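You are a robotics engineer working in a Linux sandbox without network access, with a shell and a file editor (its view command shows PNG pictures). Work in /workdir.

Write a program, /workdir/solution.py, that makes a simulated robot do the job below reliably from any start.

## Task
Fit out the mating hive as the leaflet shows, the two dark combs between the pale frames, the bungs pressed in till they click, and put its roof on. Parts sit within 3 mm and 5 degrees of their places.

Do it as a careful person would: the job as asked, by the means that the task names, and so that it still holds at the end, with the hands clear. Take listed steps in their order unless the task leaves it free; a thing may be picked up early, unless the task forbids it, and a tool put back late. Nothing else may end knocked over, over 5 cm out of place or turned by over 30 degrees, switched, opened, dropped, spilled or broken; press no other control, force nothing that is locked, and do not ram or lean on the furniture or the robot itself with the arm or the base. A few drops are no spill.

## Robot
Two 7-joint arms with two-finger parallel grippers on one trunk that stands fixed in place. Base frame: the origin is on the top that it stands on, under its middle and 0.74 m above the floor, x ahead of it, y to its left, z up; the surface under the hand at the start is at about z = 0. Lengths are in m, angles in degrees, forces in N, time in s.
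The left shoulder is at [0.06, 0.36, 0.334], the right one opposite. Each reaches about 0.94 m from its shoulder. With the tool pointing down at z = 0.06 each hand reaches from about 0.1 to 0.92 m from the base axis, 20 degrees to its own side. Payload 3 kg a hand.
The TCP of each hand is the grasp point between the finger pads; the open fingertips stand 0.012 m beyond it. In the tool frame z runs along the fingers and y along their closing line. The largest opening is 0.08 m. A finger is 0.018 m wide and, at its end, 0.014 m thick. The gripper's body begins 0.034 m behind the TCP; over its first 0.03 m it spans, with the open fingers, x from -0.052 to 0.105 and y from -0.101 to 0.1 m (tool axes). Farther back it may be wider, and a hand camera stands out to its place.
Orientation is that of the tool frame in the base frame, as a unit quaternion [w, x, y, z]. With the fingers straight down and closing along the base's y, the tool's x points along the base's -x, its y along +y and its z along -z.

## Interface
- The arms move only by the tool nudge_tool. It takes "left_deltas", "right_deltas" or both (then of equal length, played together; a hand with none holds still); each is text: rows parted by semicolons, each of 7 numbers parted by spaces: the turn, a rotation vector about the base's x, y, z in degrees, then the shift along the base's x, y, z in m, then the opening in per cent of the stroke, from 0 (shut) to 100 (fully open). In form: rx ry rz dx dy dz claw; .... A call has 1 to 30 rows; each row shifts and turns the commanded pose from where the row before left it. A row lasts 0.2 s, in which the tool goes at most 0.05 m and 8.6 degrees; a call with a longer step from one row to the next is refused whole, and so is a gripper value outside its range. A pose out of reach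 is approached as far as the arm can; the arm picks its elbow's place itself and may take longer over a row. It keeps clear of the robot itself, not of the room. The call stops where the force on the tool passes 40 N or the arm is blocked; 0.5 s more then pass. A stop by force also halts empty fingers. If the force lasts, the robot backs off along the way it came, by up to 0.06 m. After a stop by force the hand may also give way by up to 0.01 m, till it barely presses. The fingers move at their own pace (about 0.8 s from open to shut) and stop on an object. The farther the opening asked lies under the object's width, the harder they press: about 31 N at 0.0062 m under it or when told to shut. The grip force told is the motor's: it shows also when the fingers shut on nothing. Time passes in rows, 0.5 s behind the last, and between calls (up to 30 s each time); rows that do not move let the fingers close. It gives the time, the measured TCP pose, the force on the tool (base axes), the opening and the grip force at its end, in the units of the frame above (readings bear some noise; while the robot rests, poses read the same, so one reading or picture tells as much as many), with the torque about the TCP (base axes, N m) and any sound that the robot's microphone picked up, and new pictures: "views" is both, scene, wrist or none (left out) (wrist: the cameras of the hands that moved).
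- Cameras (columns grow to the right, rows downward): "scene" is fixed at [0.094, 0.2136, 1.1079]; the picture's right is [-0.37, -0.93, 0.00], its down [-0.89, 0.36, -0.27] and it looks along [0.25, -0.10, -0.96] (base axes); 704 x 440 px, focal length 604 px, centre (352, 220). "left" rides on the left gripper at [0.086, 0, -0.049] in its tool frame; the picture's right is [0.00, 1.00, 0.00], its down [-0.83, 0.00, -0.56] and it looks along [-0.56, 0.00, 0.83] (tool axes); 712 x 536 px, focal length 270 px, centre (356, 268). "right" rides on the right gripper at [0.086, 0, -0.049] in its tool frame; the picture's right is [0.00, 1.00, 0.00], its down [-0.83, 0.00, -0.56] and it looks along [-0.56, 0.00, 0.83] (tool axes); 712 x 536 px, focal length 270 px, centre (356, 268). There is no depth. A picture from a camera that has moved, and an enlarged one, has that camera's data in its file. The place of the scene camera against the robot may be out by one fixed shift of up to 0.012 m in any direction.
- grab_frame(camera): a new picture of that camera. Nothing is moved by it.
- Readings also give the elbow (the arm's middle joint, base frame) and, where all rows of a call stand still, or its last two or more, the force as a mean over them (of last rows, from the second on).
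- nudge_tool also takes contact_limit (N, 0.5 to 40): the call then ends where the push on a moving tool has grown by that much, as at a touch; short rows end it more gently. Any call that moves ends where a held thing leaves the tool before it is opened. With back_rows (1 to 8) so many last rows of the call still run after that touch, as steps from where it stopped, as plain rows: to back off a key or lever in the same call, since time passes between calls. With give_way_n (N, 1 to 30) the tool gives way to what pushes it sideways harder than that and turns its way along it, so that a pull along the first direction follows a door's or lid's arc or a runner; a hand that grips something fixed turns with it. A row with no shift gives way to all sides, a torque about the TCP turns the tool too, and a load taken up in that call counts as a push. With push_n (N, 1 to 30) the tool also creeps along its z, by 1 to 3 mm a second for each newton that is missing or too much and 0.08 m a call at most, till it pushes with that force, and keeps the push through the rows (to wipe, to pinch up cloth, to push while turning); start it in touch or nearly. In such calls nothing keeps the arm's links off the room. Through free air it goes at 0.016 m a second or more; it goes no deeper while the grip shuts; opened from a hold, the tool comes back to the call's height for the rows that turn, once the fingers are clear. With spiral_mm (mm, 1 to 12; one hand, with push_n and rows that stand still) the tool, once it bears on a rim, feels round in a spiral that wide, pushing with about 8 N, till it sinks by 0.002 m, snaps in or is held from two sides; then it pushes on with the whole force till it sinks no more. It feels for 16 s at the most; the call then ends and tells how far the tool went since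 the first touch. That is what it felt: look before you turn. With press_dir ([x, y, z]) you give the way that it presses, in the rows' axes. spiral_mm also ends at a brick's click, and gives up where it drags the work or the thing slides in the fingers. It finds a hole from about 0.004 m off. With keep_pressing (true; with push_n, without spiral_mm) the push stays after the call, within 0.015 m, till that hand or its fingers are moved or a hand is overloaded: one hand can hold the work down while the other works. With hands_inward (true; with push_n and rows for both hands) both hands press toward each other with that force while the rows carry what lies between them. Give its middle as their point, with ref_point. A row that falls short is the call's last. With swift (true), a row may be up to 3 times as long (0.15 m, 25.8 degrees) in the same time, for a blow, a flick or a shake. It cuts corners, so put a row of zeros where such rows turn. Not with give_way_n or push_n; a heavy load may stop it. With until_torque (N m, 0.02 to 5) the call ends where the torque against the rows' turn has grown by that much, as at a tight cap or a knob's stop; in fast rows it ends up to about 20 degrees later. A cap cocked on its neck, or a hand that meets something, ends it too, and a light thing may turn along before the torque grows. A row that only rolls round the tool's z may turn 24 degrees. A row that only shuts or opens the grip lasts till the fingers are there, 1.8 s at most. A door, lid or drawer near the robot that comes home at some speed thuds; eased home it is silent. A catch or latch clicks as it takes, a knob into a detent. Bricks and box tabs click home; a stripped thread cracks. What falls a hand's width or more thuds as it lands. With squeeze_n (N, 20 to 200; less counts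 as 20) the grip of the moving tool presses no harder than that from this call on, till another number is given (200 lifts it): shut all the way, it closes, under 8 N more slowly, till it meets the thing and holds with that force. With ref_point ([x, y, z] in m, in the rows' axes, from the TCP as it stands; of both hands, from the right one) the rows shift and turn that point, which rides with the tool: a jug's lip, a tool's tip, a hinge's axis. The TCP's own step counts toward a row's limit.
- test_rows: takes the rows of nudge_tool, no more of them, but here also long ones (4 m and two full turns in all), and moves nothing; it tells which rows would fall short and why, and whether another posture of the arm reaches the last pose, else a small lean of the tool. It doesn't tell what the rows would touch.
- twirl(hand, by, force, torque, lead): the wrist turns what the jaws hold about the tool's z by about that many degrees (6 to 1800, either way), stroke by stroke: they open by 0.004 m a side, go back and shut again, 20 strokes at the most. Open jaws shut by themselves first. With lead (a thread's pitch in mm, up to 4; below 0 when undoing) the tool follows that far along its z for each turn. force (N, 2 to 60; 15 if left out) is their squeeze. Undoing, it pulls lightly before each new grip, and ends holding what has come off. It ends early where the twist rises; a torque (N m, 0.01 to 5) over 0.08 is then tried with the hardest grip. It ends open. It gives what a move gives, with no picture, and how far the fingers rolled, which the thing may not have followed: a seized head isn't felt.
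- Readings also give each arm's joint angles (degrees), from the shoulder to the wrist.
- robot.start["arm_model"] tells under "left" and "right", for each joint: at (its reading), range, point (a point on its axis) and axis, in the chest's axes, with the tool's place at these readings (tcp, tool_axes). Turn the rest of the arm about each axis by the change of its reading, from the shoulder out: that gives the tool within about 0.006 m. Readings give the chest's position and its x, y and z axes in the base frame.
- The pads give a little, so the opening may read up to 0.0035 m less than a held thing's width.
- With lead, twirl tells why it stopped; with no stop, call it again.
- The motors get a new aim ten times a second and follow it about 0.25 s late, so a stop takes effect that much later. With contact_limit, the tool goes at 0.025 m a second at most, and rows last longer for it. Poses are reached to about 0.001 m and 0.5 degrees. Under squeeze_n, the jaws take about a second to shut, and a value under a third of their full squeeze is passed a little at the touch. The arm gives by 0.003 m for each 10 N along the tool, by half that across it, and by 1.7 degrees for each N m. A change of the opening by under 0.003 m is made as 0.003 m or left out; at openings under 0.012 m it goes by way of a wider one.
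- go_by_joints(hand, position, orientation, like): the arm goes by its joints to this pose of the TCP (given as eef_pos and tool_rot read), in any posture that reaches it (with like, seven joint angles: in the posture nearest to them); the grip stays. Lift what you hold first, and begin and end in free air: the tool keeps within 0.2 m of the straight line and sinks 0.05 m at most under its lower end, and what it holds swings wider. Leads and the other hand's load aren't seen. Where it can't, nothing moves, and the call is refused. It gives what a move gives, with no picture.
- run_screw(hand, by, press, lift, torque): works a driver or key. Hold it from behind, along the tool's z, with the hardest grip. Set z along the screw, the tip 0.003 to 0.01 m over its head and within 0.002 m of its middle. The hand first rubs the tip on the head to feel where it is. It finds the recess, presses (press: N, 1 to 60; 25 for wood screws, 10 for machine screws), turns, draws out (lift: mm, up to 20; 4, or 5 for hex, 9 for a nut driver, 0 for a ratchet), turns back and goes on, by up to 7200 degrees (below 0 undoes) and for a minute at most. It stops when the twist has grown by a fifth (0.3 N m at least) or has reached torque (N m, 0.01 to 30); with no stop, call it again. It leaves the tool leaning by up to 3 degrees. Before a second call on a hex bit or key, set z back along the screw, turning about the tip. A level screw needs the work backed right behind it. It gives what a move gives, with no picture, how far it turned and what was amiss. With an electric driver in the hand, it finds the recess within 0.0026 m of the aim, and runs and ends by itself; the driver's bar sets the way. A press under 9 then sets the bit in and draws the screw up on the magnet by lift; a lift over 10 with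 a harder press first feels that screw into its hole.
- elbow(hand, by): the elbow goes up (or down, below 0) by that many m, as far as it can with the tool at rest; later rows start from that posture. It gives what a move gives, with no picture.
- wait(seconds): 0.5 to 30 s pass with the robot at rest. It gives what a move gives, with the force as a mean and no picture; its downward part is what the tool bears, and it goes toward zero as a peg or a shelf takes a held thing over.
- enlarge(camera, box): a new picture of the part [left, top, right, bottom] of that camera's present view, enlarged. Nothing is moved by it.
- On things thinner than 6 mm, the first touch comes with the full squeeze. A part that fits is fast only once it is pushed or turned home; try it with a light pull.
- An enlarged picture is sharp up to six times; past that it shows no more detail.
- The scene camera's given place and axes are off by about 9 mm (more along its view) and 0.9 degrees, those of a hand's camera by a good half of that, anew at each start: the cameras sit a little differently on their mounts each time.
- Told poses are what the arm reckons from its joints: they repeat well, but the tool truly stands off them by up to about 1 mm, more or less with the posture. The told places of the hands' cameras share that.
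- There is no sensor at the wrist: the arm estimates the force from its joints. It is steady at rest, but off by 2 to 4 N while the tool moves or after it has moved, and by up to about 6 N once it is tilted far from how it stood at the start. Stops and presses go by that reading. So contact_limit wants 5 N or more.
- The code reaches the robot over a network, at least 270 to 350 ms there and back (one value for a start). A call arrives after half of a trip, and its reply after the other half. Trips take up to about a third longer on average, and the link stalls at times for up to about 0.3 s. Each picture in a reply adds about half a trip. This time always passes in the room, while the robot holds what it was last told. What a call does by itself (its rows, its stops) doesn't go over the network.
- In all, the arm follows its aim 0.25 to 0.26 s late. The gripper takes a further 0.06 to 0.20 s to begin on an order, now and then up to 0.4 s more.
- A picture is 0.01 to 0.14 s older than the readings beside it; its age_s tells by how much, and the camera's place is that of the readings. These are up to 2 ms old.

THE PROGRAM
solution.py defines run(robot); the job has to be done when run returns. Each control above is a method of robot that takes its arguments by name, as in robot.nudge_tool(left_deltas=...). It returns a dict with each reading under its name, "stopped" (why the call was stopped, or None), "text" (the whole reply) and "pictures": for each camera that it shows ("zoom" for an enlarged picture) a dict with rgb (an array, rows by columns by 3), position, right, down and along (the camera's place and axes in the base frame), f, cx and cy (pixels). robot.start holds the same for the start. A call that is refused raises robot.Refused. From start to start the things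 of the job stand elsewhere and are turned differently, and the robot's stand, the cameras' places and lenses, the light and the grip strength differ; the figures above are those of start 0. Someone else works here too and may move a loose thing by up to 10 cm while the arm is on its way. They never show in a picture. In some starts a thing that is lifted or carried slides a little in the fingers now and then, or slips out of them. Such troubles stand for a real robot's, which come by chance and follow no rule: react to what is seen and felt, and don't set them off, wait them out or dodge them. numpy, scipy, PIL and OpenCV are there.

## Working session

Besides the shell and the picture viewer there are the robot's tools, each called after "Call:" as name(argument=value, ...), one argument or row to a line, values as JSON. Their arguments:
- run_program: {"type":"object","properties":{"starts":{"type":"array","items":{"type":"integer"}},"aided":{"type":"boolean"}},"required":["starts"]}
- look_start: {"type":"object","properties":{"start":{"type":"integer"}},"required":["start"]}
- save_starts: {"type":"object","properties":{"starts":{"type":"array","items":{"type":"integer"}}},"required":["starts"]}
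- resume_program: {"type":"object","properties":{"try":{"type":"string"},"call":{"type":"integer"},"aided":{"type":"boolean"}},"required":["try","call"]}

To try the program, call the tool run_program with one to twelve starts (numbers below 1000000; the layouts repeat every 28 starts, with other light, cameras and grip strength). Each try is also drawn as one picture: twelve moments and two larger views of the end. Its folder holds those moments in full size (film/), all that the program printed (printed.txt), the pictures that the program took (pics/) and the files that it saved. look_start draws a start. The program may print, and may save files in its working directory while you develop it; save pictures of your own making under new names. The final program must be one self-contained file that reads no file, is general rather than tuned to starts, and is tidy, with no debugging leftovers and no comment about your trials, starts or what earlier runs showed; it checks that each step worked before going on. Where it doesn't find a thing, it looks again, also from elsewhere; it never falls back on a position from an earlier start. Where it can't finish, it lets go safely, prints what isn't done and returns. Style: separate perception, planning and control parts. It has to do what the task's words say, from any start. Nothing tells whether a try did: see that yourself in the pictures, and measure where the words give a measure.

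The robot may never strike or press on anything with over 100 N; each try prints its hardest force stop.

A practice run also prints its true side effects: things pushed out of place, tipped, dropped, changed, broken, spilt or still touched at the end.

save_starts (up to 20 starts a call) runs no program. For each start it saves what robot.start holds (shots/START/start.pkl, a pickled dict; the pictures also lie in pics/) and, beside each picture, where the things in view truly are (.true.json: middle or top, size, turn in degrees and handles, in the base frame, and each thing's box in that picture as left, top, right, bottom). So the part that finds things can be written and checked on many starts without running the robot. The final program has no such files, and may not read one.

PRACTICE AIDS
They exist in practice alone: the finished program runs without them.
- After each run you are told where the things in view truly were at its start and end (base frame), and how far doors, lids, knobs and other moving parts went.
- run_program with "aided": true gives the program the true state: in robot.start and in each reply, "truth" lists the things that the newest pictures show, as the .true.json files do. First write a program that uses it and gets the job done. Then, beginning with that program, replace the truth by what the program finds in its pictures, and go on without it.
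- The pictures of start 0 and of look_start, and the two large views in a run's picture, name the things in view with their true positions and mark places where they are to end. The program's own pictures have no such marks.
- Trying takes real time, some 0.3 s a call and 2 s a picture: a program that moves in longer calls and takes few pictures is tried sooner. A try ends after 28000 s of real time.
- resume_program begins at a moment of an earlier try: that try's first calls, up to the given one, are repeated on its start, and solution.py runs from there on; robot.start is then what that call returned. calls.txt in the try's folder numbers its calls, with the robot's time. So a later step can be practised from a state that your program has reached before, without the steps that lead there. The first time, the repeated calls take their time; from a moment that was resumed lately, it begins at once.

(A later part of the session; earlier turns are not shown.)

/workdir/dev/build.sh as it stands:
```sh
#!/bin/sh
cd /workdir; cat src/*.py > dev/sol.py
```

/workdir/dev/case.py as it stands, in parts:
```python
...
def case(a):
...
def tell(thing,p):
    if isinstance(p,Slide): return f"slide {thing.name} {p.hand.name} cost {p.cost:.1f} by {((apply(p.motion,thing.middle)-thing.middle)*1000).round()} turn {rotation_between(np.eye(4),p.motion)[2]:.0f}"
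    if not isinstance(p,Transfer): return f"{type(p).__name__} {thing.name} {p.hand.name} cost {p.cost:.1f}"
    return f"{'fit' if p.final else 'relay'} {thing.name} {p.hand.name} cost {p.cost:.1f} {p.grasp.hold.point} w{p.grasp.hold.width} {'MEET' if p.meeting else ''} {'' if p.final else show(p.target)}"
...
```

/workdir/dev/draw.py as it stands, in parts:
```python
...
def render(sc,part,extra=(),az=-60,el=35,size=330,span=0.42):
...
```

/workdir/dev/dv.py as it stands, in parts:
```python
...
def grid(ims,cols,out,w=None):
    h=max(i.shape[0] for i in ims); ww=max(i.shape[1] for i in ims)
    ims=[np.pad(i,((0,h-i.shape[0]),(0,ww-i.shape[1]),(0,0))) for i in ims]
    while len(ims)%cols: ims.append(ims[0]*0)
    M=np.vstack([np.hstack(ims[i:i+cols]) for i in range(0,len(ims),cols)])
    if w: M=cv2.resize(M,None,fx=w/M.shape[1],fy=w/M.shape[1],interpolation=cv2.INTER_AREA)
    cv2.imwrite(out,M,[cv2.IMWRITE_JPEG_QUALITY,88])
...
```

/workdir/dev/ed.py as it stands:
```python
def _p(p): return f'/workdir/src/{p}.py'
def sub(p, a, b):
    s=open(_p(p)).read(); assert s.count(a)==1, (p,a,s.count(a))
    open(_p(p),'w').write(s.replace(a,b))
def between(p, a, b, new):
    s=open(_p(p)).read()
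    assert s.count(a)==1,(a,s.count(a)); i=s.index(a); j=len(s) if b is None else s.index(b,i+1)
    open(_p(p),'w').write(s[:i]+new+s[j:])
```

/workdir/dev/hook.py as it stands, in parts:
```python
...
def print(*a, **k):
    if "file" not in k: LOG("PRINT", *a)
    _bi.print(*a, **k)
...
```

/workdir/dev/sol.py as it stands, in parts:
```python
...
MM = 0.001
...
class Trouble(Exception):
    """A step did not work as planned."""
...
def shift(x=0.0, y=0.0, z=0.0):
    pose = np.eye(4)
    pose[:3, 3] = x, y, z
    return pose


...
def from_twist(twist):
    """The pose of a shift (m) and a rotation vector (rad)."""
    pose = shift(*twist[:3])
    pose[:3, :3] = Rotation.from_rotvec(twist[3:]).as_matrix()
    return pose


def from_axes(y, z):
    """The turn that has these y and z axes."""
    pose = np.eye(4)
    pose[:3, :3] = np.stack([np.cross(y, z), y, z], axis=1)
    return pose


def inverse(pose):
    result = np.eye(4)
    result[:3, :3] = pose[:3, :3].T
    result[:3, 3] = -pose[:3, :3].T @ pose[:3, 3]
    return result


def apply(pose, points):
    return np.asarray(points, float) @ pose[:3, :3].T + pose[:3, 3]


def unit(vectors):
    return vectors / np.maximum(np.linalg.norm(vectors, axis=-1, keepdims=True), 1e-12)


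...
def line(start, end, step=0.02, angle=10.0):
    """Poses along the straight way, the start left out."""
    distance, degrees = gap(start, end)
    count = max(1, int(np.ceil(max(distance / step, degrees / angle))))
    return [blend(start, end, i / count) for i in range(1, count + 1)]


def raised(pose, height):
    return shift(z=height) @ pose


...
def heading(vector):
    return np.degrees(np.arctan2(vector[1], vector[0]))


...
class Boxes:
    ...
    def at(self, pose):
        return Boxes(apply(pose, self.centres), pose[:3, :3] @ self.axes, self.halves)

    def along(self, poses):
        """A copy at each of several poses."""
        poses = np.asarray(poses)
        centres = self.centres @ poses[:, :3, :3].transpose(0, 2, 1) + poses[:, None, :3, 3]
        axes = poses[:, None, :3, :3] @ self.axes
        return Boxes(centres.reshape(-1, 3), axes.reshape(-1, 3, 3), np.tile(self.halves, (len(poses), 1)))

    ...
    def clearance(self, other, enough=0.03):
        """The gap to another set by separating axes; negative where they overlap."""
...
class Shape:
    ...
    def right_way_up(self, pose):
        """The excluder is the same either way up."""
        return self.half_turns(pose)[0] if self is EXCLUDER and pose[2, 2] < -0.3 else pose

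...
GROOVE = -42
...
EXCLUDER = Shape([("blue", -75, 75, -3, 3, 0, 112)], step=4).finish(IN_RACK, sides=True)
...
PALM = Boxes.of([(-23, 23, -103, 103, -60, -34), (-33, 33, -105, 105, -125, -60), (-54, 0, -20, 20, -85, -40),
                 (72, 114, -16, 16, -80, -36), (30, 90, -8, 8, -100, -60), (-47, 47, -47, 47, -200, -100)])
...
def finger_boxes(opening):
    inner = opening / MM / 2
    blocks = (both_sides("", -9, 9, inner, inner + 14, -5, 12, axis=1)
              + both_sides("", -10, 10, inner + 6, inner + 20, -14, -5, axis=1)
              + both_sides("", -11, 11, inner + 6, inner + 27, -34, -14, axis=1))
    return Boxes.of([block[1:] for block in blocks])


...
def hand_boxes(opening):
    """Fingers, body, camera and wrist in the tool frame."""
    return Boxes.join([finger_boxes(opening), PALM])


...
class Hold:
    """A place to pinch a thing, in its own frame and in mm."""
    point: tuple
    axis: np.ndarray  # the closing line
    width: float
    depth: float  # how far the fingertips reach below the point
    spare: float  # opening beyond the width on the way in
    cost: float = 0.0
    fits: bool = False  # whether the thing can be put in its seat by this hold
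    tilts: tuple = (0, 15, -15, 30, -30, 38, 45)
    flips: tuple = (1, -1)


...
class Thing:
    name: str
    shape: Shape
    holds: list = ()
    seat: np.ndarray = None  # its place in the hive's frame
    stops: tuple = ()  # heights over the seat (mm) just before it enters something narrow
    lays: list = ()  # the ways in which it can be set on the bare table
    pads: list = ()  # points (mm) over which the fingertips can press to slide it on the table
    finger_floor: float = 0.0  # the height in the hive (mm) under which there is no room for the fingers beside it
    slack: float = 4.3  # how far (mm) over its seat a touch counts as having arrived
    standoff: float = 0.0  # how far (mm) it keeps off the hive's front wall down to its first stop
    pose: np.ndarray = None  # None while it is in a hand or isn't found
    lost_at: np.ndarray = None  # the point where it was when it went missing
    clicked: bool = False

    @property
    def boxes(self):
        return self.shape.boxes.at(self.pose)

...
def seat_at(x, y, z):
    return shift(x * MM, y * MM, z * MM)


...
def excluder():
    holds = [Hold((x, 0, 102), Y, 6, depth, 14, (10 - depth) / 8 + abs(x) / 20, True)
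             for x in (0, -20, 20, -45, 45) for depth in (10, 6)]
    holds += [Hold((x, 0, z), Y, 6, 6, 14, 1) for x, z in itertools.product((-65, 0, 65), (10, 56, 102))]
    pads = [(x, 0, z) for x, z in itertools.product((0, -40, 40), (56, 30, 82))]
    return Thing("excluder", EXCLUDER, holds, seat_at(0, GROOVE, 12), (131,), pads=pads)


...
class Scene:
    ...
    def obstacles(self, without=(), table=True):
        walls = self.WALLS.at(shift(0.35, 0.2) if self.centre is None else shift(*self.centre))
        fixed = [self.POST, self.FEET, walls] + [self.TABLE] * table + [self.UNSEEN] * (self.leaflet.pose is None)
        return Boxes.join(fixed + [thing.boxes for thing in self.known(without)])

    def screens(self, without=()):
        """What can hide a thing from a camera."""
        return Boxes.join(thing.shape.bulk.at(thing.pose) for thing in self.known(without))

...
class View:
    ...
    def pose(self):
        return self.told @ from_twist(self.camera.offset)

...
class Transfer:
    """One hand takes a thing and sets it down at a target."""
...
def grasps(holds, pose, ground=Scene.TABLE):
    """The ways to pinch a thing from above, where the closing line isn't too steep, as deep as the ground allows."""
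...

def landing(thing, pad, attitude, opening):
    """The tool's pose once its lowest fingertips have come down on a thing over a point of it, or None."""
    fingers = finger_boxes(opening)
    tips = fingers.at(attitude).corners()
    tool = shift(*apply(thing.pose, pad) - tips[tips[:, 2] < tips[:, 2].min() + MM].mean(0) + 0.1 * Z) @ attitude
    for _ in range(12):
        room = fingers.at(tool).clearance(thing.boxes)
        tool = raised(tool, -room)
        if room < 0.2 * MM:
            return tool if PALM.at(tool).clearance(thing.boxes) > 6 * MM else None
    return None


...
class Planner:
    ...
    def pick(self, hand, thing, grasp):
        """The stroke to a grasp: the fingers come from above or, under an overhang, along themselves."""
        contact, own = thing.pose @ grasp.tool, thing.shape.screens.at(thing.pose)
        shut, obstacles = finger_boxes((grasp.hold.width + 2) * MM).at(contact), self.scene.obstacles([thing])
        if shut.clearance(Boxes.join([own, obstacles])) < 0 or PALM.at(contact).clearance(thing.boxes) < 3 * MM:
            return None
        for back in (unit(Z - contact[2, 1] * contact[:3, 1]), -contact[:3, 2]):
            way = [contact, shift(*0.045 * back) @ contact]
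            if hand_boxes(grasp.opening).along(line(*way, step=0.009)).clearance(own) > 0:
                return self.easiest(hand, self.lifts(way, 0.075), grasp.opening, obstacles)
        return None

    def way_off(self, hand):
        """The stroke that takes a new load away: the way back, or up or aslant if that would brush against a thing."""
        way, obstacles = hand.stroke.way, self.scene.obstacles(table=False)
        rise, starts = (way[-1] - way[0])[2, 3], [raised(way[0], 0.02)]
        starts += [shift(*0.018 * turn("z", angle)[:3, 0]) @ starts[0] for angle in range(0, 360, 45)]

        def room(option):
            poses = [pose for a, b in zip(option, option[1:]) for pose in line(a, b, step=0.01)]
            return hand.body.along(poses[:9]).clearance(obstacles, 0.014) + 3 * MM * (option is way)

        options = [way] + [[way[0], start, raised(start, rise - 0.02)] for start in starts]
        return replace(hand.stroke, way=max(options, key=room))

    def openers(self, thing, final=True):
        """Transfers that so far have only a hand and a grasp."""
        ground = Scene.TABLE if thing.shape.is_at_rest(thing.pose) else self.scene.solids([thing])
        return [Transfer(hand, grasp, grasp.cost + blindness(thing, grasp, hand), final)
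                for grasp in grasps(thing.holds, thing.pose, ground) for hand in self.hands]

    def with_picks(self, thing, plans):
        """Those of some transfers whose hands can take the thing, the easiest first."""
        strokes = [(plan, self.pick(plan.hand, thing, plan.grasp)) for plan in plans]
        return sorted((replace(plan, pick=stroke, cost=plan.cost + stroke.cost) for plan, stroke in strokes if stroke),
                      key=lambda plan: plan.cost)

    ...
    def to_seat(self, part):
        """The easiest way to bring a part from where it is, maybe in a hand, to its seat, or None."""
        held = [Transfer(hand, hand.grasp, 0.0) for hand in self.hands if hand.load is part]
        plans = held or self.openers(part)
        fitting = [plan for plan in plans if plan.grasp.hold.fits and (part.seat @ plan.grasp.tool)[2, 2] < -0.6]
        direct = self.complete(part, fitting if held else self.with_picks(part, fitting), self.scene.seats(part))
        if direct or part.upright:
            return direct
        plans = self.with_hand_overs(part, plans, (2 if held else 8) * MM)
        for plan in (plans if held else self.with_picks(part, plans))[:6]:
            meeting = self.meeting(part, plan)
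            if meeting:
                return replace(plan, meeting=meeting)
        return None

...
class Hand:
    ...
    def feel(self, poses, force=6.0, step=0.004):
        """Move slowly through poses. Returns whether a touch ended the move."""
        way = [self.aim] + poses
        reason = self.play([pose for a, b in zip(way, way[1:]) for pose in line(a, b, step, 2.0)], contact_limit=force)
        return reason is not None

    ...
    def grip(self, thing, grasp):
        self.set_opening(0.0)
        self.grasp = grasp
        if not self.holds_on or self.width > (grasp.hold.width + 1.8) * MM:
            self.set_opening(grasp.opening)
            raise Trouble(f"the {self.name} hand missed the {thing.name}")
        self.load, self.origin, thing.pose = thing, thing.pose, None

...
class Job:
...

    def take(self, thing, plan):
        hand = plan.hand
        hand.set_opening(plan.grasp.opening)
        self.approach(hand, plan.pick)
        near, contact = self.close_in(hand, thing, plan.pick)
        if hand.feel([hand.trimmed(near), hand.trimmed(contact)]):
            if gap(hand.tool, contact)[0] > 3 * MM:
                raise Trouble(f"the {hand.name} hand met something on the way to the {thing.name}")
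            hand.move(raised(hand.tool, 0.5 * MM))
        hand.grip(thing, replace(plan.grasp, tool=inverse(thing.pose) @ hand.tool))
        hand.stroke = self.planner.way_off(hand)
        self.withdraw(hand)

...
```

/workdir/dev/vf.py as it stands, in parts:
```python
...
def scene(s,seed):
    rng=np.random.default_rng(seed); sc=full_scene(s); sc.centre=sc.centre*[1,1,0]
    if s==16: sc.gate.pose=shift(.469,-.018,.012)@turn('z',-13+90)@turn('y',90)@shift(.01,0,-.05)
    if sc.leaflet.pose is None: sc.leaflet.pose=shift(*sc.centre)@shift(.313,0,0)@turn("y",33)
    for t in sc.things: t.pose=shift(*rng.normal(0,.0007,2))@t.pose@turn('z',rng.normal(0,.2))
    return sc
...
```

View /tmp/m.jpg

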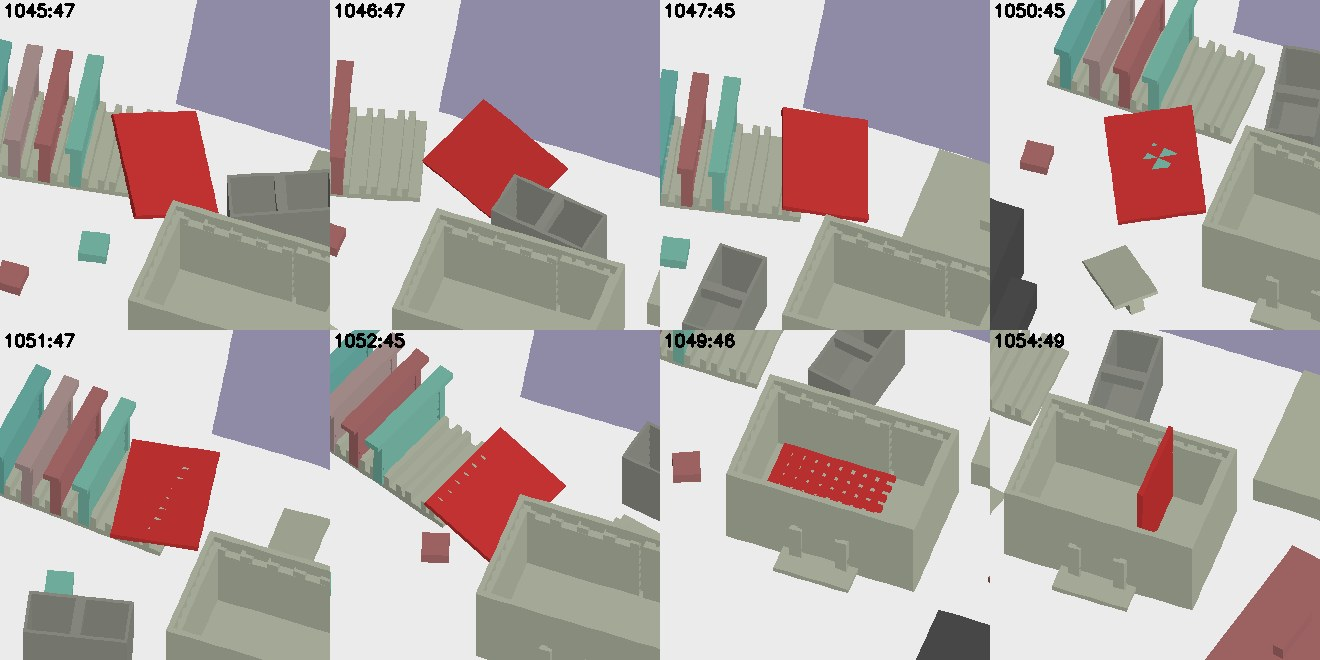

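```bash
cd /workdir
cat dev/fake.py | head -90; cat src/e_arm.py | sed -n 1,110p
```

```text
# kinematic dry run of the whole job on the truth: finds route / planning troubles
from plan import *
import sol, io, contextlib
class FakeLink:
    def __init__(s): s.reply=dict(START); s.clicks=0
class KinHand(Hand):
    def __init__(s,link,name,rng):
        s.q=np.array(START[name+'_joint angles']); s.w=.08; s.rng=rng; s.link=link; s.name=name
        s.arm=Arm(START['arm_model'][name],np.array(START['chest position'])); s.moves=0
        s.side=np.sign(s.arm.shoulder[1]); s.camera=Camera(); s.mount=inverse(toolpose(START,name))@camera_pose(START['pictures'][name])
        s.aim,s.opening=s.tool,.08; s.load=s.grasp=s.origin=s.stroke=None
    tool=property(lambda s:s.arm.tool(s.q)); joints=property(lambda s:s.q); width=property(lambda s:s.w); holds_on=property(lambda s:True)
    def go(s,posture,tool=None):
        s.q=posture if tool is None else s.arm.follow(posture[None],[tool]*3)[0,-1]; s.aim=s.tool; s.moves+=1
    def play(s,poses,**o):
        s.q=s.arm.follow(s.q[None],poses)[0,-1]; s.aim=poses[-1]; s.w=s.opening
        if (s.q<s.arm.limits[:,0]-1).any() or (s.q>s.arm.limits[:,1]+1).any(): print('LIMIT',s.name,s.q.round())
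        if o.get('contact_limit')==5.0: s.q=s.arm.follow(s.q[None],[raised(s.aim,.006)])[0,-1]; s.aim=s.tool; return 'touch'
        if o.get('contact_limit')==24.0: s.link.clicks+=1
        if o.get('contact_limit')==6.0 and s.load:
            low=s.load.shape.boxes.at(s.load_pose).corners()[:,2].min()
            if low<-.002: s.q=s.arm.follow(s.q[None],[raised(s.aim,.003)])[0,-1]; s.aim=s.tool; return 'touch'
    def grip(s,thing,grasp): Hand.grip(s,thing,grasp); s.w=grasp.hold.width*MM
    def look(s,other): return None
class FakeWatch:
    def follow(s,*a): return True
    def notice_changes(s,*a): return []
    def steady_pose(s,thing,*a): return thing.pose
    def free_pose(s,shape,guesses,*a): return guesses[0]
    def offered_pose(s,shape,guess,view): return guess
    def find(s,*a): return False
def make_job(sc,seed=0):
    rng=np.random.default_rng(seed); j=Job.__new__(Job); j.link=FakeLink(); j.scene=sc; j.attempts=[]
    j.hands=[KinHand(j.link,h,rng) for h in HANDS]; j.planner=Planner(sc,j.hands); j.watch=FakeWatch(); j.survey=lambda:None
    for h in j.hands: h.go(j.planner.rest(h))
    return j
def one(a):
    s,seed=a; rng=np.random.default_rng(seed); sc=full_scene(s); sc.centre=sc.centre*[1,1,0]
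    if s==16: sc.gate.pose=shift(.469,-.018,.012)@turn('z',-13+90)@turn('y',90)@shift(.01,0,-.05)
    if sc.leaflet.pose is None: sc.leaflet.pose=shift(*sc.centre)@shift(.313,0,0)@turn("y",33)
    for t in sc.things: t.pose=shift(*rng.normal(0,.0007,2))@t.pose@turn('z',rng.normal(0,.2))
    j=make_job(sc,seed); out=io.StringIO(); t0=time.time(); j.sits_right=lambda *a:True
    with contextlib.redirect_stdout(out): j.run()
    return f"{s} {time.time()-t0:.0f}s go={sum(h.moves for h in j.hands)} "+out.getvalue().replace('The hive is fitted out.','OK').replace('\n',' | ')[:600]
if __name__=='__main__':
    from multiprocessing import Pool
    seed=int(sys.argv[1])
    for r in Pool(2).imap(one,[(s,seed) for s in list(map(int,sys.argv[2:])) or range(28)]): print(r,flush=True)
# =====================================================================================
# Planning
# =====================================================================================

class Arm:
    """The kinematics of one arm. Joint angles are given as the robot reads them."""

    UPPER = np.array([0.0825, 0, 0.316])
    FORE = np.array([-0.0825, 0, 0.384])
    WRIST = np.array([-0.088, 0, 0.207])
    RADII = np.array([0.1, 0.083, 0.062, 0.062, 0.062, 0.062, 0.06, 0.06, 0.062, 0.062, 0.058, 0.058, 0.055,
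                      0.06, 0.06, 0.052])
    TRUNK = slice(0, 8)
    LIMB = slice(6, None)
    STRAIN_LIMIT = 7.0
    ROLLS = np.radians(np.arange(-207.0, 118.0, 2.0))

    def __init__(self, model, chest):
        self.shoulder = np.array(model["point"][0]) + chest
        self.limits = np.array(model["range"])
        mirror = np.sign(model["axis"][0][2])
        self.signs = np.array([mirror, 1, mirror, 1, mirror, 1, mirror])

    def links(self, joints):
        """The orientations of the seven links, for one posture or many."""
        angles = np.radians(np.asarray(joints) * self.signs)
        return list(itertools.accumulate((about(axis, angles[..., i]) for i, axis in enumerate("zyzyzyz")), np.matmul))

    def tool(self, joints):
        links = self.links(joints)
        pose = np.tile(np.eye(4), np.shape(joints)[:-1] + (1, 1))
        pose[..., :3, 3] = self.shoulder + links[2] @ self.UPPER + links[3] @ self.FORE + links[5] @ self.WRIST
        pose[..., :3, :3] = links[6]
        return pose

    def spheres(self, joints):
        """Centres of the spheres (of RADII) that cover the arm from its foot to its wrist."""
        links = self.links(joints)
        elbow = self.shoulder + links[2] @ self.UPPER
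        wrist, shoulder = elbow + links[3] @ self.FORE, self.shoulder + 0 * elbow
        side = self.signs[0] * links[4][..., 1]
        return np.stack([shoulder - [0, 0, 0.3], shoulder - [0, 0, 0.2], shoulder - [0, 0, 0.11],
                         shoulder + 0.07 * links[1][..., 1], shoulder - 0.07 * links[1][..., 1],
                         shoulder + 0.1 * links[1][..., 2], shoulder + 0.19 * links[1][..., 2],
                         shoulder + 0.27 * links[1][..., 2], elbow + 0.055 * links[3][..., 1],
                         elbow - 0.055 * links[3][..., 1], wrist - 0.28 * links[3][..., 2],
                         wrist - 0.19 * links[3][..., 2], wrist - 0.1 * links[3][..., 2] + 0.06 * side, wrist,
                         wrist + 0.075 * side, wrist + links[5] @ [-0.088, 0, -0.03]], axis=-2)

    def follow(self, joints, poses):
        """The postures that track poses with the least joint motion, as the arm does, from several first postures."""
        path = []
        for pose in poses:
            for _ in range(2):
                links = self.links(joints)
                upper, fore, wrist = links[2] @ self.UPPER, links[3] @ self.FORE, links[5] @ self.WRIST
                levers = np.stack([upper + fore + wrist] * 3 + [fore + wrist, wrist, wrist, 0 * wrist], axis=1)
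                axes = np.stack([link[..., 1 if i % 2 else 2] for i, link in enumerate(links)], axis=1)
                jacobian = np.concatenate([np.cross(axes, levers), axes], axis=2) * self.signs[:, None]
                twist = Rotation.from_matrix(pose[:3, :3] @ links[6].transpose(0, 2, 1)).as_rotvec()
                error = np.hstack([pose[:3, 3] - self.shoulder - levers[:, 0], twist])[..., None]
                damped = jacobian.transpose(0, 2, 1) @ jacobian + 1e-5 * np.eye(6)
                joints = joints + np.degrees(jacobian @ np.linalg.solve(damped, error))[..., 0]
            path.append(joints)
        return np.stack(path, axis=1)

    def postures(self, tool):
        """All postures within the joints' ranges that put the tool at a pose."""
        roll = np.tile(self.ROLLS * self.signs[6], 2)
        hand = tool[:3, :3] @ about("z", -roll)
        back = (self.shoulder - tool[:3, 3]) @ hand + self.WRIST
        upper, fore = np.linalg.norm(self.UPPER), np.linalg.norm(self.FORE)
        straight = np.arctan2(self.UPPER[0], self.UPPER[2]) - np.arctan2(self.FORE[0], self.FORE[2])
        with np.errstate(invalid="ignore", divide="ignore"):
            bend = straight + np.arccos(((back ** 2).sum(1) - upper ** 2 - fore ** 2) / (2 * upper * fore))
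            seen = -(about("y", -bend) @ self.UPPER + self.FORE)
            twist = np.arcsin(-back[:, 1] / seen[:, 0])
        twist[len(self.ROLLS):] = np.pi - twist[len(self.ROLLS):]
        nod = np.arctan2(seen[:, 0] * np.cos(twist), seen[:, 2]) - np.arctan2(back[:, 0], back[:, 2])
        top = hand @ about("y", -nod) @ about("z", -twist) @ about("y", -bend)
        lean = np.arccos(np.clip(top[:, 2, 2], -1, 1))
        solutions = [np.stack([np.arctan2(s * top[:, 1, 2], s * top[:, 0, 2]), s * lean,
                               np.arctan2(s * top[:, 2, 1], -s * top[:, 2, 0]), bend, twist, nod, roll], axis=1)
                     for s in (1, -1)]
        joints = np.degrees(np.vstack(solutions)) * self.signs
        middle = self.limits.mean(1)
        joints = middle + wrap(joints - middle)
        return joints[((joints > self.limits[:, 0]) & (joints < self.limits[:, 1])).all(1)]

    def strain(self, joints):
        """How awkward postures are: near a joint's end, the elbow swung or low, the wrist flipped."""
        room = np.minimum(joints - self.limits[:, 0], self.limits[:, 1] - joints)
        room[..., 3] = np.minimum(2.5 * room[..., 3], 1.5 * (joints[..., 3] - 35))
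        links = self.links(joints)
        elbow_height = (links[2] @ self.UPPER)[..., 2]
        return (12 * np.exp(-np.maximum(room, -50) / 8).sum(-1) + 2 * links[3][..., 2, 1] ** 2
                + (joints[..., 2] / 100) ** 2 + (joints[..., 4] / 100) ** 2
                + 30 * np.maximum(0.15 - elbow_height, 0) + np.maximum(20 - joints[..., 5], 0) / 10)

    def easy_postures(self, tool, count=8):
        """The easiest postures for a pose that differ well from each other."""
        joints = self.postures(tool)
        strain = self.strain(joints)
        chosen = []
        for index in np.argsort(strain)[:(strain < self.STRAIN_LIMIT).sum()]:
            if len(chosen) < count and all(np.abs(joints[index] - other).max() > 15 for other in chosen):
                chosen.append(joints[index])
        return np.array(chosen).reshape(-1, 7)
```

```bash
cd /workdir; grep -n "class Watch" src/d_detect.py; sed -n '/^class Watch/,$p' src/d_detect.py
```

```text
211:class Watch:
class Watch:
    """Keeps the scene in step with what the pictures show."""

    # How far a pose may be off, in mm along and degrees about x, y and z.
    LYING = (3, 3, 1, 0.3, 0.3, 2)
    STANDING = (3, 3, 3, 1.5, 1.5, 2)
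    STEADY = (1.5, 1.5, 1, 0.15, 0.15, 0.3)
    NUDGED = ((6, 6, 1, 0.15, 0.15, 3), (12, 12, 1, 0.15, 0.15, 4))
    HELD = ((2, 0.5, 2, 0.6, 3, 0.6), (8, 0.7, 8, 1, 12, 1), (14, 1.5, 14, 3, 16, 3))
    LOOSE = ((4, 4, 4, 3, 3, 3), (8, 8, 8, 8, 8, 8))

    def __init__(self, scene):
        self.scene = scene

    def _search(self, thing, views):
        riders = self.scene.fitted if thing is self.scene.hive else []
        return Search(thing.shape, views, self.scene.screens([thing, *riders]))

    def first_sight_of_hive(self, views):
        """Find the hive before the cameras are aligned, when each view has to stand alone."""
        fits = [self._search(self.scene.hive, [view]).best((0.15, -0.6), (0.7, 0.6), (6, 6, 3, 0.5, 0.5, 3))
                for view in views]
        best = max(fits, key=lambda fit: fit.quality)
        if best.clear and best.quality > 0.2:
            self.scene.hive.pose, self.scene.centre = best.pose, best.pose[:3, 3] * [1, 1, 0]

    def find(self, thing, views, near=None):
        """Search for a thing all over the table, or near a point. Its pose is None if it isn't seen."""
        scene = self.scene
        low, high = scene.work_area() if near is None else (near[:2] - 0.22, near[:2] + 0.22)
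        fit = self._search(thing, views).best(low, high, self.LYING)
        pose = fit.pose if fit.sure else None
        if thing.lost_at is not None and thing in scene.parts and len(views) > 1:
            seats = [scene.hive.pose @ twin.seat for twin in scene.twins(thing)]
            fallen = FreeSearch(thing, views, scene).best(low, high, seats, self.LOOSE[0])
            if fallen and (pose is None or fit.detail < 0.85 * fallen.detail):
                pose = fallen.pose
        scene.set_pose(thing, pose)

    def _settle(self, search, thing):
        lying = thing.shape.is_at_rest(thing.pose) and thing.pose[2, 3] < 5 * MM
        return search.settle(thing.pose, self.LYING if lying else self.STANDING)

    def follow(self, thing, view):
        """Measure a thing anew, searching round its place if it may have left. Returns whether it is seen."""
        search, middle = self._search(thing, [view]), thing.middle[:2]
        fit = self._settle(search, thing)
        if not thing.shape.is_at_rest(thing.pose):
            fit = right_way_round(thing.shape, fit, lambda pose: search.settle(pose, self.STANDING))
        seen = fit.sharp or fit.sure or fit.support > 0.7 and fit.count >= 60 or fit.clear and fit.colour > 0.75
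        if not fit.sharp:
            rival = search.best(middle - 0.14, middle + 0.14, self.LYING)
            if rival.sure and (not seen or rival.support > fit.support + 0.1):
                fit, seen = rival, True
        self.scene.set_pose(thing, thing.shape.turned_like(fit.pose, thing.pose) if seen else None)
        return seen

    def notice_changes(self, views, skip=()):
        """Search anew for the things that are in plain view but not at their places. Returns those."""
        gone = []
        for thing in self.scene.known([*skip, *self.scene.fitted]):
            found_again = thing.lost_at is not None and np.linalg.norm(thing.middle - thing.lost_at) < 5 * MM
            fit = self._settle(self._search(thing, views), thing)
            if fit.count > 0.15 * len(thing.shape.edges[0]) and max(fit.support, fit.colour) < 0.45 and not found_again:
                gone.append(thing)
        for thing in gone:
            thing.lose()
        for thing in gone:
            if thing is not self.scene.leaflet:  # too little of it shows from near by
                self.find(thing, views, thing.lost_at)
        return gone

    def steady_pose(self, thing, view, screens):
        """The pose of a thing that should stand still as this view shows it, or as known if it is hidden; or None."""
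        screens, frame = Boxes.join([screens, self.scene.screens([thing])]), upright_frame(thing.shape, thing.pose)
        fit = fit_edges(thing.shape, thing.pose, [view], screens, frame, self.STEADY)
        if fit.count < 20:
            return thing.pose
        for sigma in self.NUDGED:
            if fit.support < 0.75:
                nudged = fit_edges(thing.shape, thing.pose, [view], screens, frame, sigma)
                fit = nudged if nudged.sharp and nudged.count >= 60 else fit
        if thing is self.scene.hive and fit.sharp and fit.count >= 100 and not close(fit.pose, thing.pose, 3 * MM, 1):
            self.scene.set_pose(thing, fit.pose)
        return fit.pose if fit.clear else None

    def free_pose(self, shape, guesses, view, frame, sigmas, skip=()):
        """The pose of a thing in a hand or in the hive, tried from some guesses with growing freedom, or None."""
        best, screens = Fit(guesses[0]), self.scene.screens(skip)
        for sigma in sigmas:
            fit = max((fit_edges(shape, guess, [view], screens, frame, sigma) for guess in guesses),
                      key=lambda fit: fit.support)
            best = fit if fit.support > best.support + 0.08 and (fit.merit > best.merit or not best.clear) else best
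            if best.support > 0.8:
                break
        return best.pose if best.clear else None

    def offered_pose(self, thing, guess, view):
        """The pose of a thing that the other hand holds out, or None. One that fell may be the other way round."""
        def settle(pose, sigma=self.LOOSE[0]):
            return fit_edges(thing.shape, pose, [view], self.scene.screens(), upright_frame(thing.shape, pose), sigma)

        fit = settle(guess, (2, 2, 2, 1, 1, 1))
        fit = fit if fit.support > 0.8 else max(fit, settle(guess), key=lambda f: f.support)
        fit = fit if thing.lost_at is None else right_way_round(thing.shape, fit, settle)
        return fit.pose if fit.clear else None
```

```bash
cd /workdir; cat > /tmp/e1.py <<'EOF'
from ed import *
sub('a_geometry', '''def from_axes(y, z):''', '''def hinged(point, axis, degrees):
    """A turn about a line."""
    return shift(*point) @ from_twist(np.r_[0, 0, 0, np.radians(degrees) * axis]) @ shift(*-point)


def from_axes(y, z):''')
sub('b_things', "pose[2, 2] < -0.3 else pose", "pose[2, 2] < -0.1 else pose")
sub('f_planner', '''    cost: float

    @property
    def opening(self):''', '''    cost: float
    scoop: list = ()  # the tool's poses in the base frame that first tilt the thing into the jaws, if it takes that

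    @property
    def opening(self):''')
sub('f_planner', '''def landing(thing, pad''', '''def scoops(plate):
    """Grasps for a plate with air under its rim: one finger gets under it and tilts the plate about its far edge."""
    up = plate.pose[:3, 1] * np.sign(plate.pose[2, 1])
    for (hold, across), slope in itertools.product(plate.rim, (50, 62)):
        edge = apply(plate.pose, np.array(hold.point) * MM) - hold.width / 2 * MM * up
        far = edge + plate.pose[:3, :3] @ across * MM
        axis = unit(np.cross(edge - far, up))
        angle = slope - np.degrees(np.arctan2(unit(edge - far)[2], up[2]))
        tilting = hinged(far, axis, angle)
        offset = tilting[:3, :3] @ up * hold.spare / 2 * MM - apply(tilting, edge)
        outward = tilting[:3, :3] @ unit(edge - far) * (hold.depth - 8) * MM
        for grasp in grasps([hold], tilting @ plate.pose):
            shut = tilting @ plate.pose @ grasp.tool
            way = [shift(*apply(hinged(far, axis, share * (angle - 7) - 2), edge) + offset + (1 - share) * outward)
                   @ shut for share in np.arange(8) / 8]
            yield replace(grasp, cost=grasp.cost + (slope - 50) / 12, scoop=way + [shut])


def landing(thing, pad''')
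sub('f_planner', '''        contact, own = thing.pose @ grasp.tool, thing.shape.screens.at(thing.pose)
''', '''        if grasp.scoop:
            return self.pick_by_scoop(hand, thing, grasp)
        contact, own = thing.pose @ grasp.tool, thing.shape.screens.at(thing.pose)
''')
sub('f_planner', '''    def way_off(self, hand):''', '''    def pick_by_scoop(self, hand, thing, grasp):
        """The stroke to where a scoop begins, if the arm can go on through the scoop and lift the thing."""
        way = [grasp.scoop[0], grasp.scoop[0] @ shift(z=-0.045)]
        if hand_boxes(grasp.opening).along(way + line(*way, step=0.009)).clearance(thing.boxes) < MM:
            return None
        way.append(raised(way[-1], 0.1))
        whole = [raised(grasp.scoop[-1], 0.08), *grasp.scoop[:0:-1], *way]
        stroke = self.stroke(hand, whole, grasp.opening, self.scene.obstacles([thing]))
        return stroke and replace(stroke, way=way)

    def way_off(self, hand):''')
sub('f_planner', '''        plans = held or self.openers(part)
''', '''        plans = held or self.openers(part) or [Transfer(hand, grasp, grasp.cost)
                                               for grasp in scoops(part) for hand in self.hands]
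''')
sub('b_things', '''    finger_floor: float''', '''    rim: list = ()  # for a plate, holds on its very edge, each with the way (mm) across it to the far edge
    finger_floor: float''')
sub('b_things', '''    return Thing("excluder", EXCLUDER, holds, seat_at(0, GROOVE, 12), (131,), pads=pads)''',
'''    edges = [((x, 0, z), (112 - 2 * z) * Z) for x in range(-60, 61, 20) for z in (0, 112)]
    edges += [((x, 0, z), -2 * x * X) for x in (-75, 75) for z in range(11, 102, 15)]
    rim = [(Hold(point, Y, 6, 20, 42, fits=point[2] == 112), across) for point, across in edges]
    return Thing("excluder", EXCLUDER, holds, seat_at(0, GROOVE, 12), (131,), pads=pads, rim=rim)''')
EOF
dev/py /tmp/e1.py; sh dev/build.sh
cat > dev/scoop.py <<'EOF'
from case import *
def one(a):
    j,part=case(a); part.pose=part.shape.right_way_up(part.pose); t0=time.time(); P=j.planner
    gs=list(scoops(part)); t1=time.time()
    obs=j.scene.obstacles([part])
    under=[g for g in gs if finger_boxes(g.opening).at(g.scoop[0]).clearance(obs)>0]
    own=[g for g in under if hand_boxes(g.opening).at(g.scoop[0]).clearance(part.boxes)>MM]
    room=[g for g in own if PALM.at(g.scoop[0]).clearance(obs)>2*MM]
    picks=P.with_picks(part,[Transfer(h,g,g.cost) for g in room for h in j.hands])
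    t2=time.time(); plan=P.to_seat(part)
    return f"{a} n={len(gs)} under={len(under)} own={len(own)} room={len(room)} picks={len(picks)} {[(p.hand.name[0],p.grasp.hold.point,round(p.cost,1)) for p in picks[:3]]} -> {plan and tell(part,plan)} {t1-t0:.0f} {t2-t1:.0f} {time.time()-t2:.0f}s"
if __name__=='__main__':
    from multiprocessing import Pool
    for r in Pool(2).imap(one,sys.argv[1:]): print(r,flush=True)
EOF
echo "040/1045:47 040/1046:47 040/1047:45 040/1050:45 040/1051:47 040/1052:45 031/1008:107 031/1026:147 031/1032:256 031/1011:106" > /tmp/sc.txt; dev/py scoop.py $(cat /tmp/sc.txt)
```

```text
040/1045:47 n=784 under=142 own=75 room=2 picks=0 [] -> None 0 0 18s
040/1046:47 n=784 under=128 own=115 room=1 picks=1 [('r', (75, 0, 101), np.float64(8.4))] -> fit excluder right cost 9.9 (75, 0, 101) w6 MEET  1 0 26s
040/1047:45 n=784 under=130 own=118 room=3 picks=2 [('l', (-75, 0, 101), np.float64(4.4)), ('l', (-75, 0, 86), np.float64(4.9))] -> fit excluder left cost 4.8 (-75, 0, 101) w6 MEET  1 0 28s
040/1050:45 n=784 under=80 own=66 room=0 picks=0 [] -> None 0 0 24s
040/1051:47 n=784 under=578 own=458 room=50 picks=66 [('l', (40, 0, 0), np.float64(1.6)), ('l', (60, 0, 0), np.float64(1.7)), ('r', (60, 0, 0), np.float64(1.9))] -> fit excluder right cost 2.7 (60, 0, 0) w6 MEET  1 4 30s
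040/1052:45 n=784 under=104 own=100 room=14 picks=19 [('l', (75, 0, 71), np.float64(2.9)), ('l', (75, 0, 71), np.float64(3.8)), ('l', (75, 0, 86), np.float64(3.9))] -> fit excluder left cost 3.2 (75, 0, 71) w6 MEET  1 1 29s
031/1008:107 n=784 under=177 own=98 room=21 picks=11 [('r', (60, 0, 112), np.float64(2.5)), ('r', (60, 0, 112), np.float64(2.9)), ('r', (60, 0, 112), np.float64(5.0))] -> fit excluder right cost 6.8 (20, 0, 112) w6   1 1 3s
031/1026:147 n=784 under=182 own=162 room=0 picks=0 [] -> None 1 0 23s
031/1032:256 n=784 under=0 own=0 room=0 picks=0 [] -> None 0 0 26s
031/1011:106 n=784 under=0 own=0 room=0 picks=0 [] -> None 1 0 29s
```

```bash
cd /workdir; cat > /tmp/e1.py <<'EOF'
from ed import *
between('f_planner', 'def scoops(plate):', 'def landing(thing', '''def scoops(plate):
    """Grasps for a plate with air under its rim: one finger gets under it and tilts the plate about its far edge."""
    up = plate.pose[:3, 1] * np.sign(plate.pose[2, 1])
    for (hold, across), slope in itertools.product(plate.rim, (46, 54, 62, 69)):
        edge, inward = apply(plate.pose, np.array(hold.point) * MM) - 3 * MM * up, plate.pose[:3, :3] @ across * MM
        tilting = partial(hinged, edge + inward, unit(np.cross(up, inward)))
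        angle, jaw = slope + np.degrees(np.arctan2(unit(inward)[2], up[2])), hold.spare / 2 * MM
        by_jaw, tilted = np.degrees(jaw / np.linalg.norm(inward)), tilting(angle)
        offsets = [apply(tilting(share * (angle - by_jaw) - 2), edge) - apply(tilted, edge)
                   + tilted[:3, :3] @ (jaw * up - (1 - share) * 0.012 * unit(inward)) for share in np.arange(8) / 8]
        for grasp in grasps([hold], tilted @ plate.pose):
            shut = tilted @ plate.pose @ grasp.tool
            yield replace(grasp, cost=grasp.cost + ((slope - 46) / 14) ** 2,
                          scoop=[shift(*offset) @ shut for offset in offsets] + [shut])


''')
sub('b_things', "Y, 6, 20, 42,", "Y, 6, 20, 72,")
EOF
dev/py /tmp/e1.py; sh dev/build.sh; dev/py scoop.py $(cat /tmp/sc.txt) | sed 's/np.float64//g'
```

```text
040/1045:47 n=1568 under=299 own=217 room=14 picks=16 [('r', (-40, 0, 112), (2.8)), ('r', (-60, 0, 112), (2.8)), ('r', (-40, 0, 112), (3.7))] -> fit excluder left cost 6.1 (-40, 0, 112) w6   1 2 11s
040/1046:47 n=1568 under=271 own=257 room=6 picks=6 [('r', (75, 0, 101), (4.9)), ('r', (75, 0, 101), (5.8)), ('r', (75, 0, 86), (6.7))] -> fit excluder right cost 6.2 (75, 0, 101) w6 MEET  0 1 53s
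040/1047:45 n=1568 under=304 own=285 room=18 picks=14 [('l', (-75, 0, 101), (3.4)), ('l', (-75, 0, 86), (4.3)), ('l', (-75, 0, 101), (4.7))] -> fit excluder left cost 3.7 (-75, 0, 101) w6 MEET  1 1 58s
040/1050:45 n=1568 under=179 own=165 room=3 picks=1 [('r', (-40, 0, 112), (6.6))] -> fit excluder right cost 10.2 (-40, 0, 112) w6   0 1 6s
040/1051:47 n=1568 under=1163 own=1028 room=176 picks=287 [('l', (20, 0, 0), (0.8)), ('l', (20, 0, 0), (0.8)), ('l', (0, 0, 0), (0.9))] -> fit excluder right cost 2.1 (60, 0, 0) w6 MEET  0 11 62s
040/1052:45 n=1568 under=220 own=211 room=59 picks=77 [('l', (75, 0, 86), (2.1)), ('l', (75, 0, 101), (2.2)), ('l', (75, 0, 71), (2.5))] -> fit excluder left cost 2.4 (75, 0, 86) w6 MEET  0 2 43s
031/1008:107 n=1568 under=356 own=266 room=121 picks=104 [('r', (60, 0, 112), (1.1)), ('r', (60, 0, 112), (1.5)), ('r', (-60, 0, 0), (2.3))] -> fit excluder right cost 4.1 (40, 0, 112) w6   0 4 4s
031/1026:147 n=1568 under=374 own=330 room=0 picks=0 [] -> None 0 0 61s
031/1032:256 n=1568 under=0 own=0 room=0 picks=0 [] -> None 1 0 54s
031/1011:106 n=1568 under=0 own=0 room=0 picks=0 [] -> None 0 0 50s
```

```bash
cd /workdir; cat > /tmp/e1.py <<'EOF'
from ed import *
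sub('f_planner', '''        plans = held or self.openers(part) or [Transfer(hand, grasp, grasp.cost)
                                               for grasp in scoops(part) for hand in self.hands]
''', '''        plans = held or self.openers(part) or self.openers(part, options=scoops(part))
''')
sub('f_planner', '''    def openers(self, thing, final=True):
        """Transfers that so far have only a hand and a grasp."""''', '''    def openers(self, thing, final=True, options=None):
        """Transfers that so far have only a hand and a grasp: one of some options, or else any pinch from above."""''')
sub('f_planner', "for grasp in grasps(thing.holds, thing.pose, ground) for hand", "for grasp in options or grasps(thing.holds, thing.pose, ground) for hand")
sub('h_job', '''    def take(self, thing, plan):''', '''    def scoop(self, hand, thing, grasp):
        """With one finger under a plate's edge, tilt the plate up until it lies along that finger."""
        moved = hand.aim @ inverse(grasp.scoop[0])
        if hand.feel([moved @ pose for pose in grasp.scoop[1:]], 15.0):
            raise Trouble(f"the {thing.name} doesn't tilt up")
        thing.pose = hand.tool @ inverse(grasp.tool)
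        hand.stroke = replace(hand.stroke, way=[hand.aim, raised(hand.aim, 0.08)])

    def take(self, thing, plan):''')
sub('h_job', '''        hand.grip(thing, replace(plan.grasp, tool=inverse(thing.pose) @ hand.tool))
''', '''        if plan.grasp.scoop:
            self.scoop(hand, thing, plan.grasp)
        hand.grip(thing, replace(plan.grasp, tool=inverse(thing.pose) @ hand.tool))
''')
EOF
dev/py /tmp/e1.py; sh dev/build.sh
cat > dev/sdraw.py <<'EOF'
from draw import *
def one(a):
    j,part=case(a); part.pose=part.shape.right_way_up(part.pose); P=j.planner
    plan=P.to_seat(part); g=plan.grasp; ims=[]
    az=heading(g.scoop[0][:3,0])
    for k in (0,4,8):
        hb=hand_boxes(g.opening).at(g.scoop[k]); extra=[hb]+([part.shape.boxes.at(g.scoop[-1]@inverse(g.tool))] if k==8 else [])
        sc=j.scene; keep=[(t,t.pose) for t in sc.things if t not in (part,sc.rack)]
        if k==0: im=render(sc,part,extra,az=-160,el=55); cv2.putText(im,a[4:],(3,16),0,.55,(0,0,0),2); ims.append(im)
        for t,_ in keep: t.pose=None
        ims.append(render(sc,part,extra,az=az,el=3))
        for t,p in keep: t.pose=p
    print(a,tell(part,plan),'slope',np.degrees(np.arccos(abs(g.scoop[0][2,1]))).round())
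    return ims
from multiprocessing import Pool
grid(sum(Pool(2).map(one,sys.argv[1:]),[]),4,'/tmp/m.jpg',None)
EOF
dev/py sdraw.py 040/1045:47 040/1047:45 040/1051:47 040/1052:45
```

```text
(no output)
```

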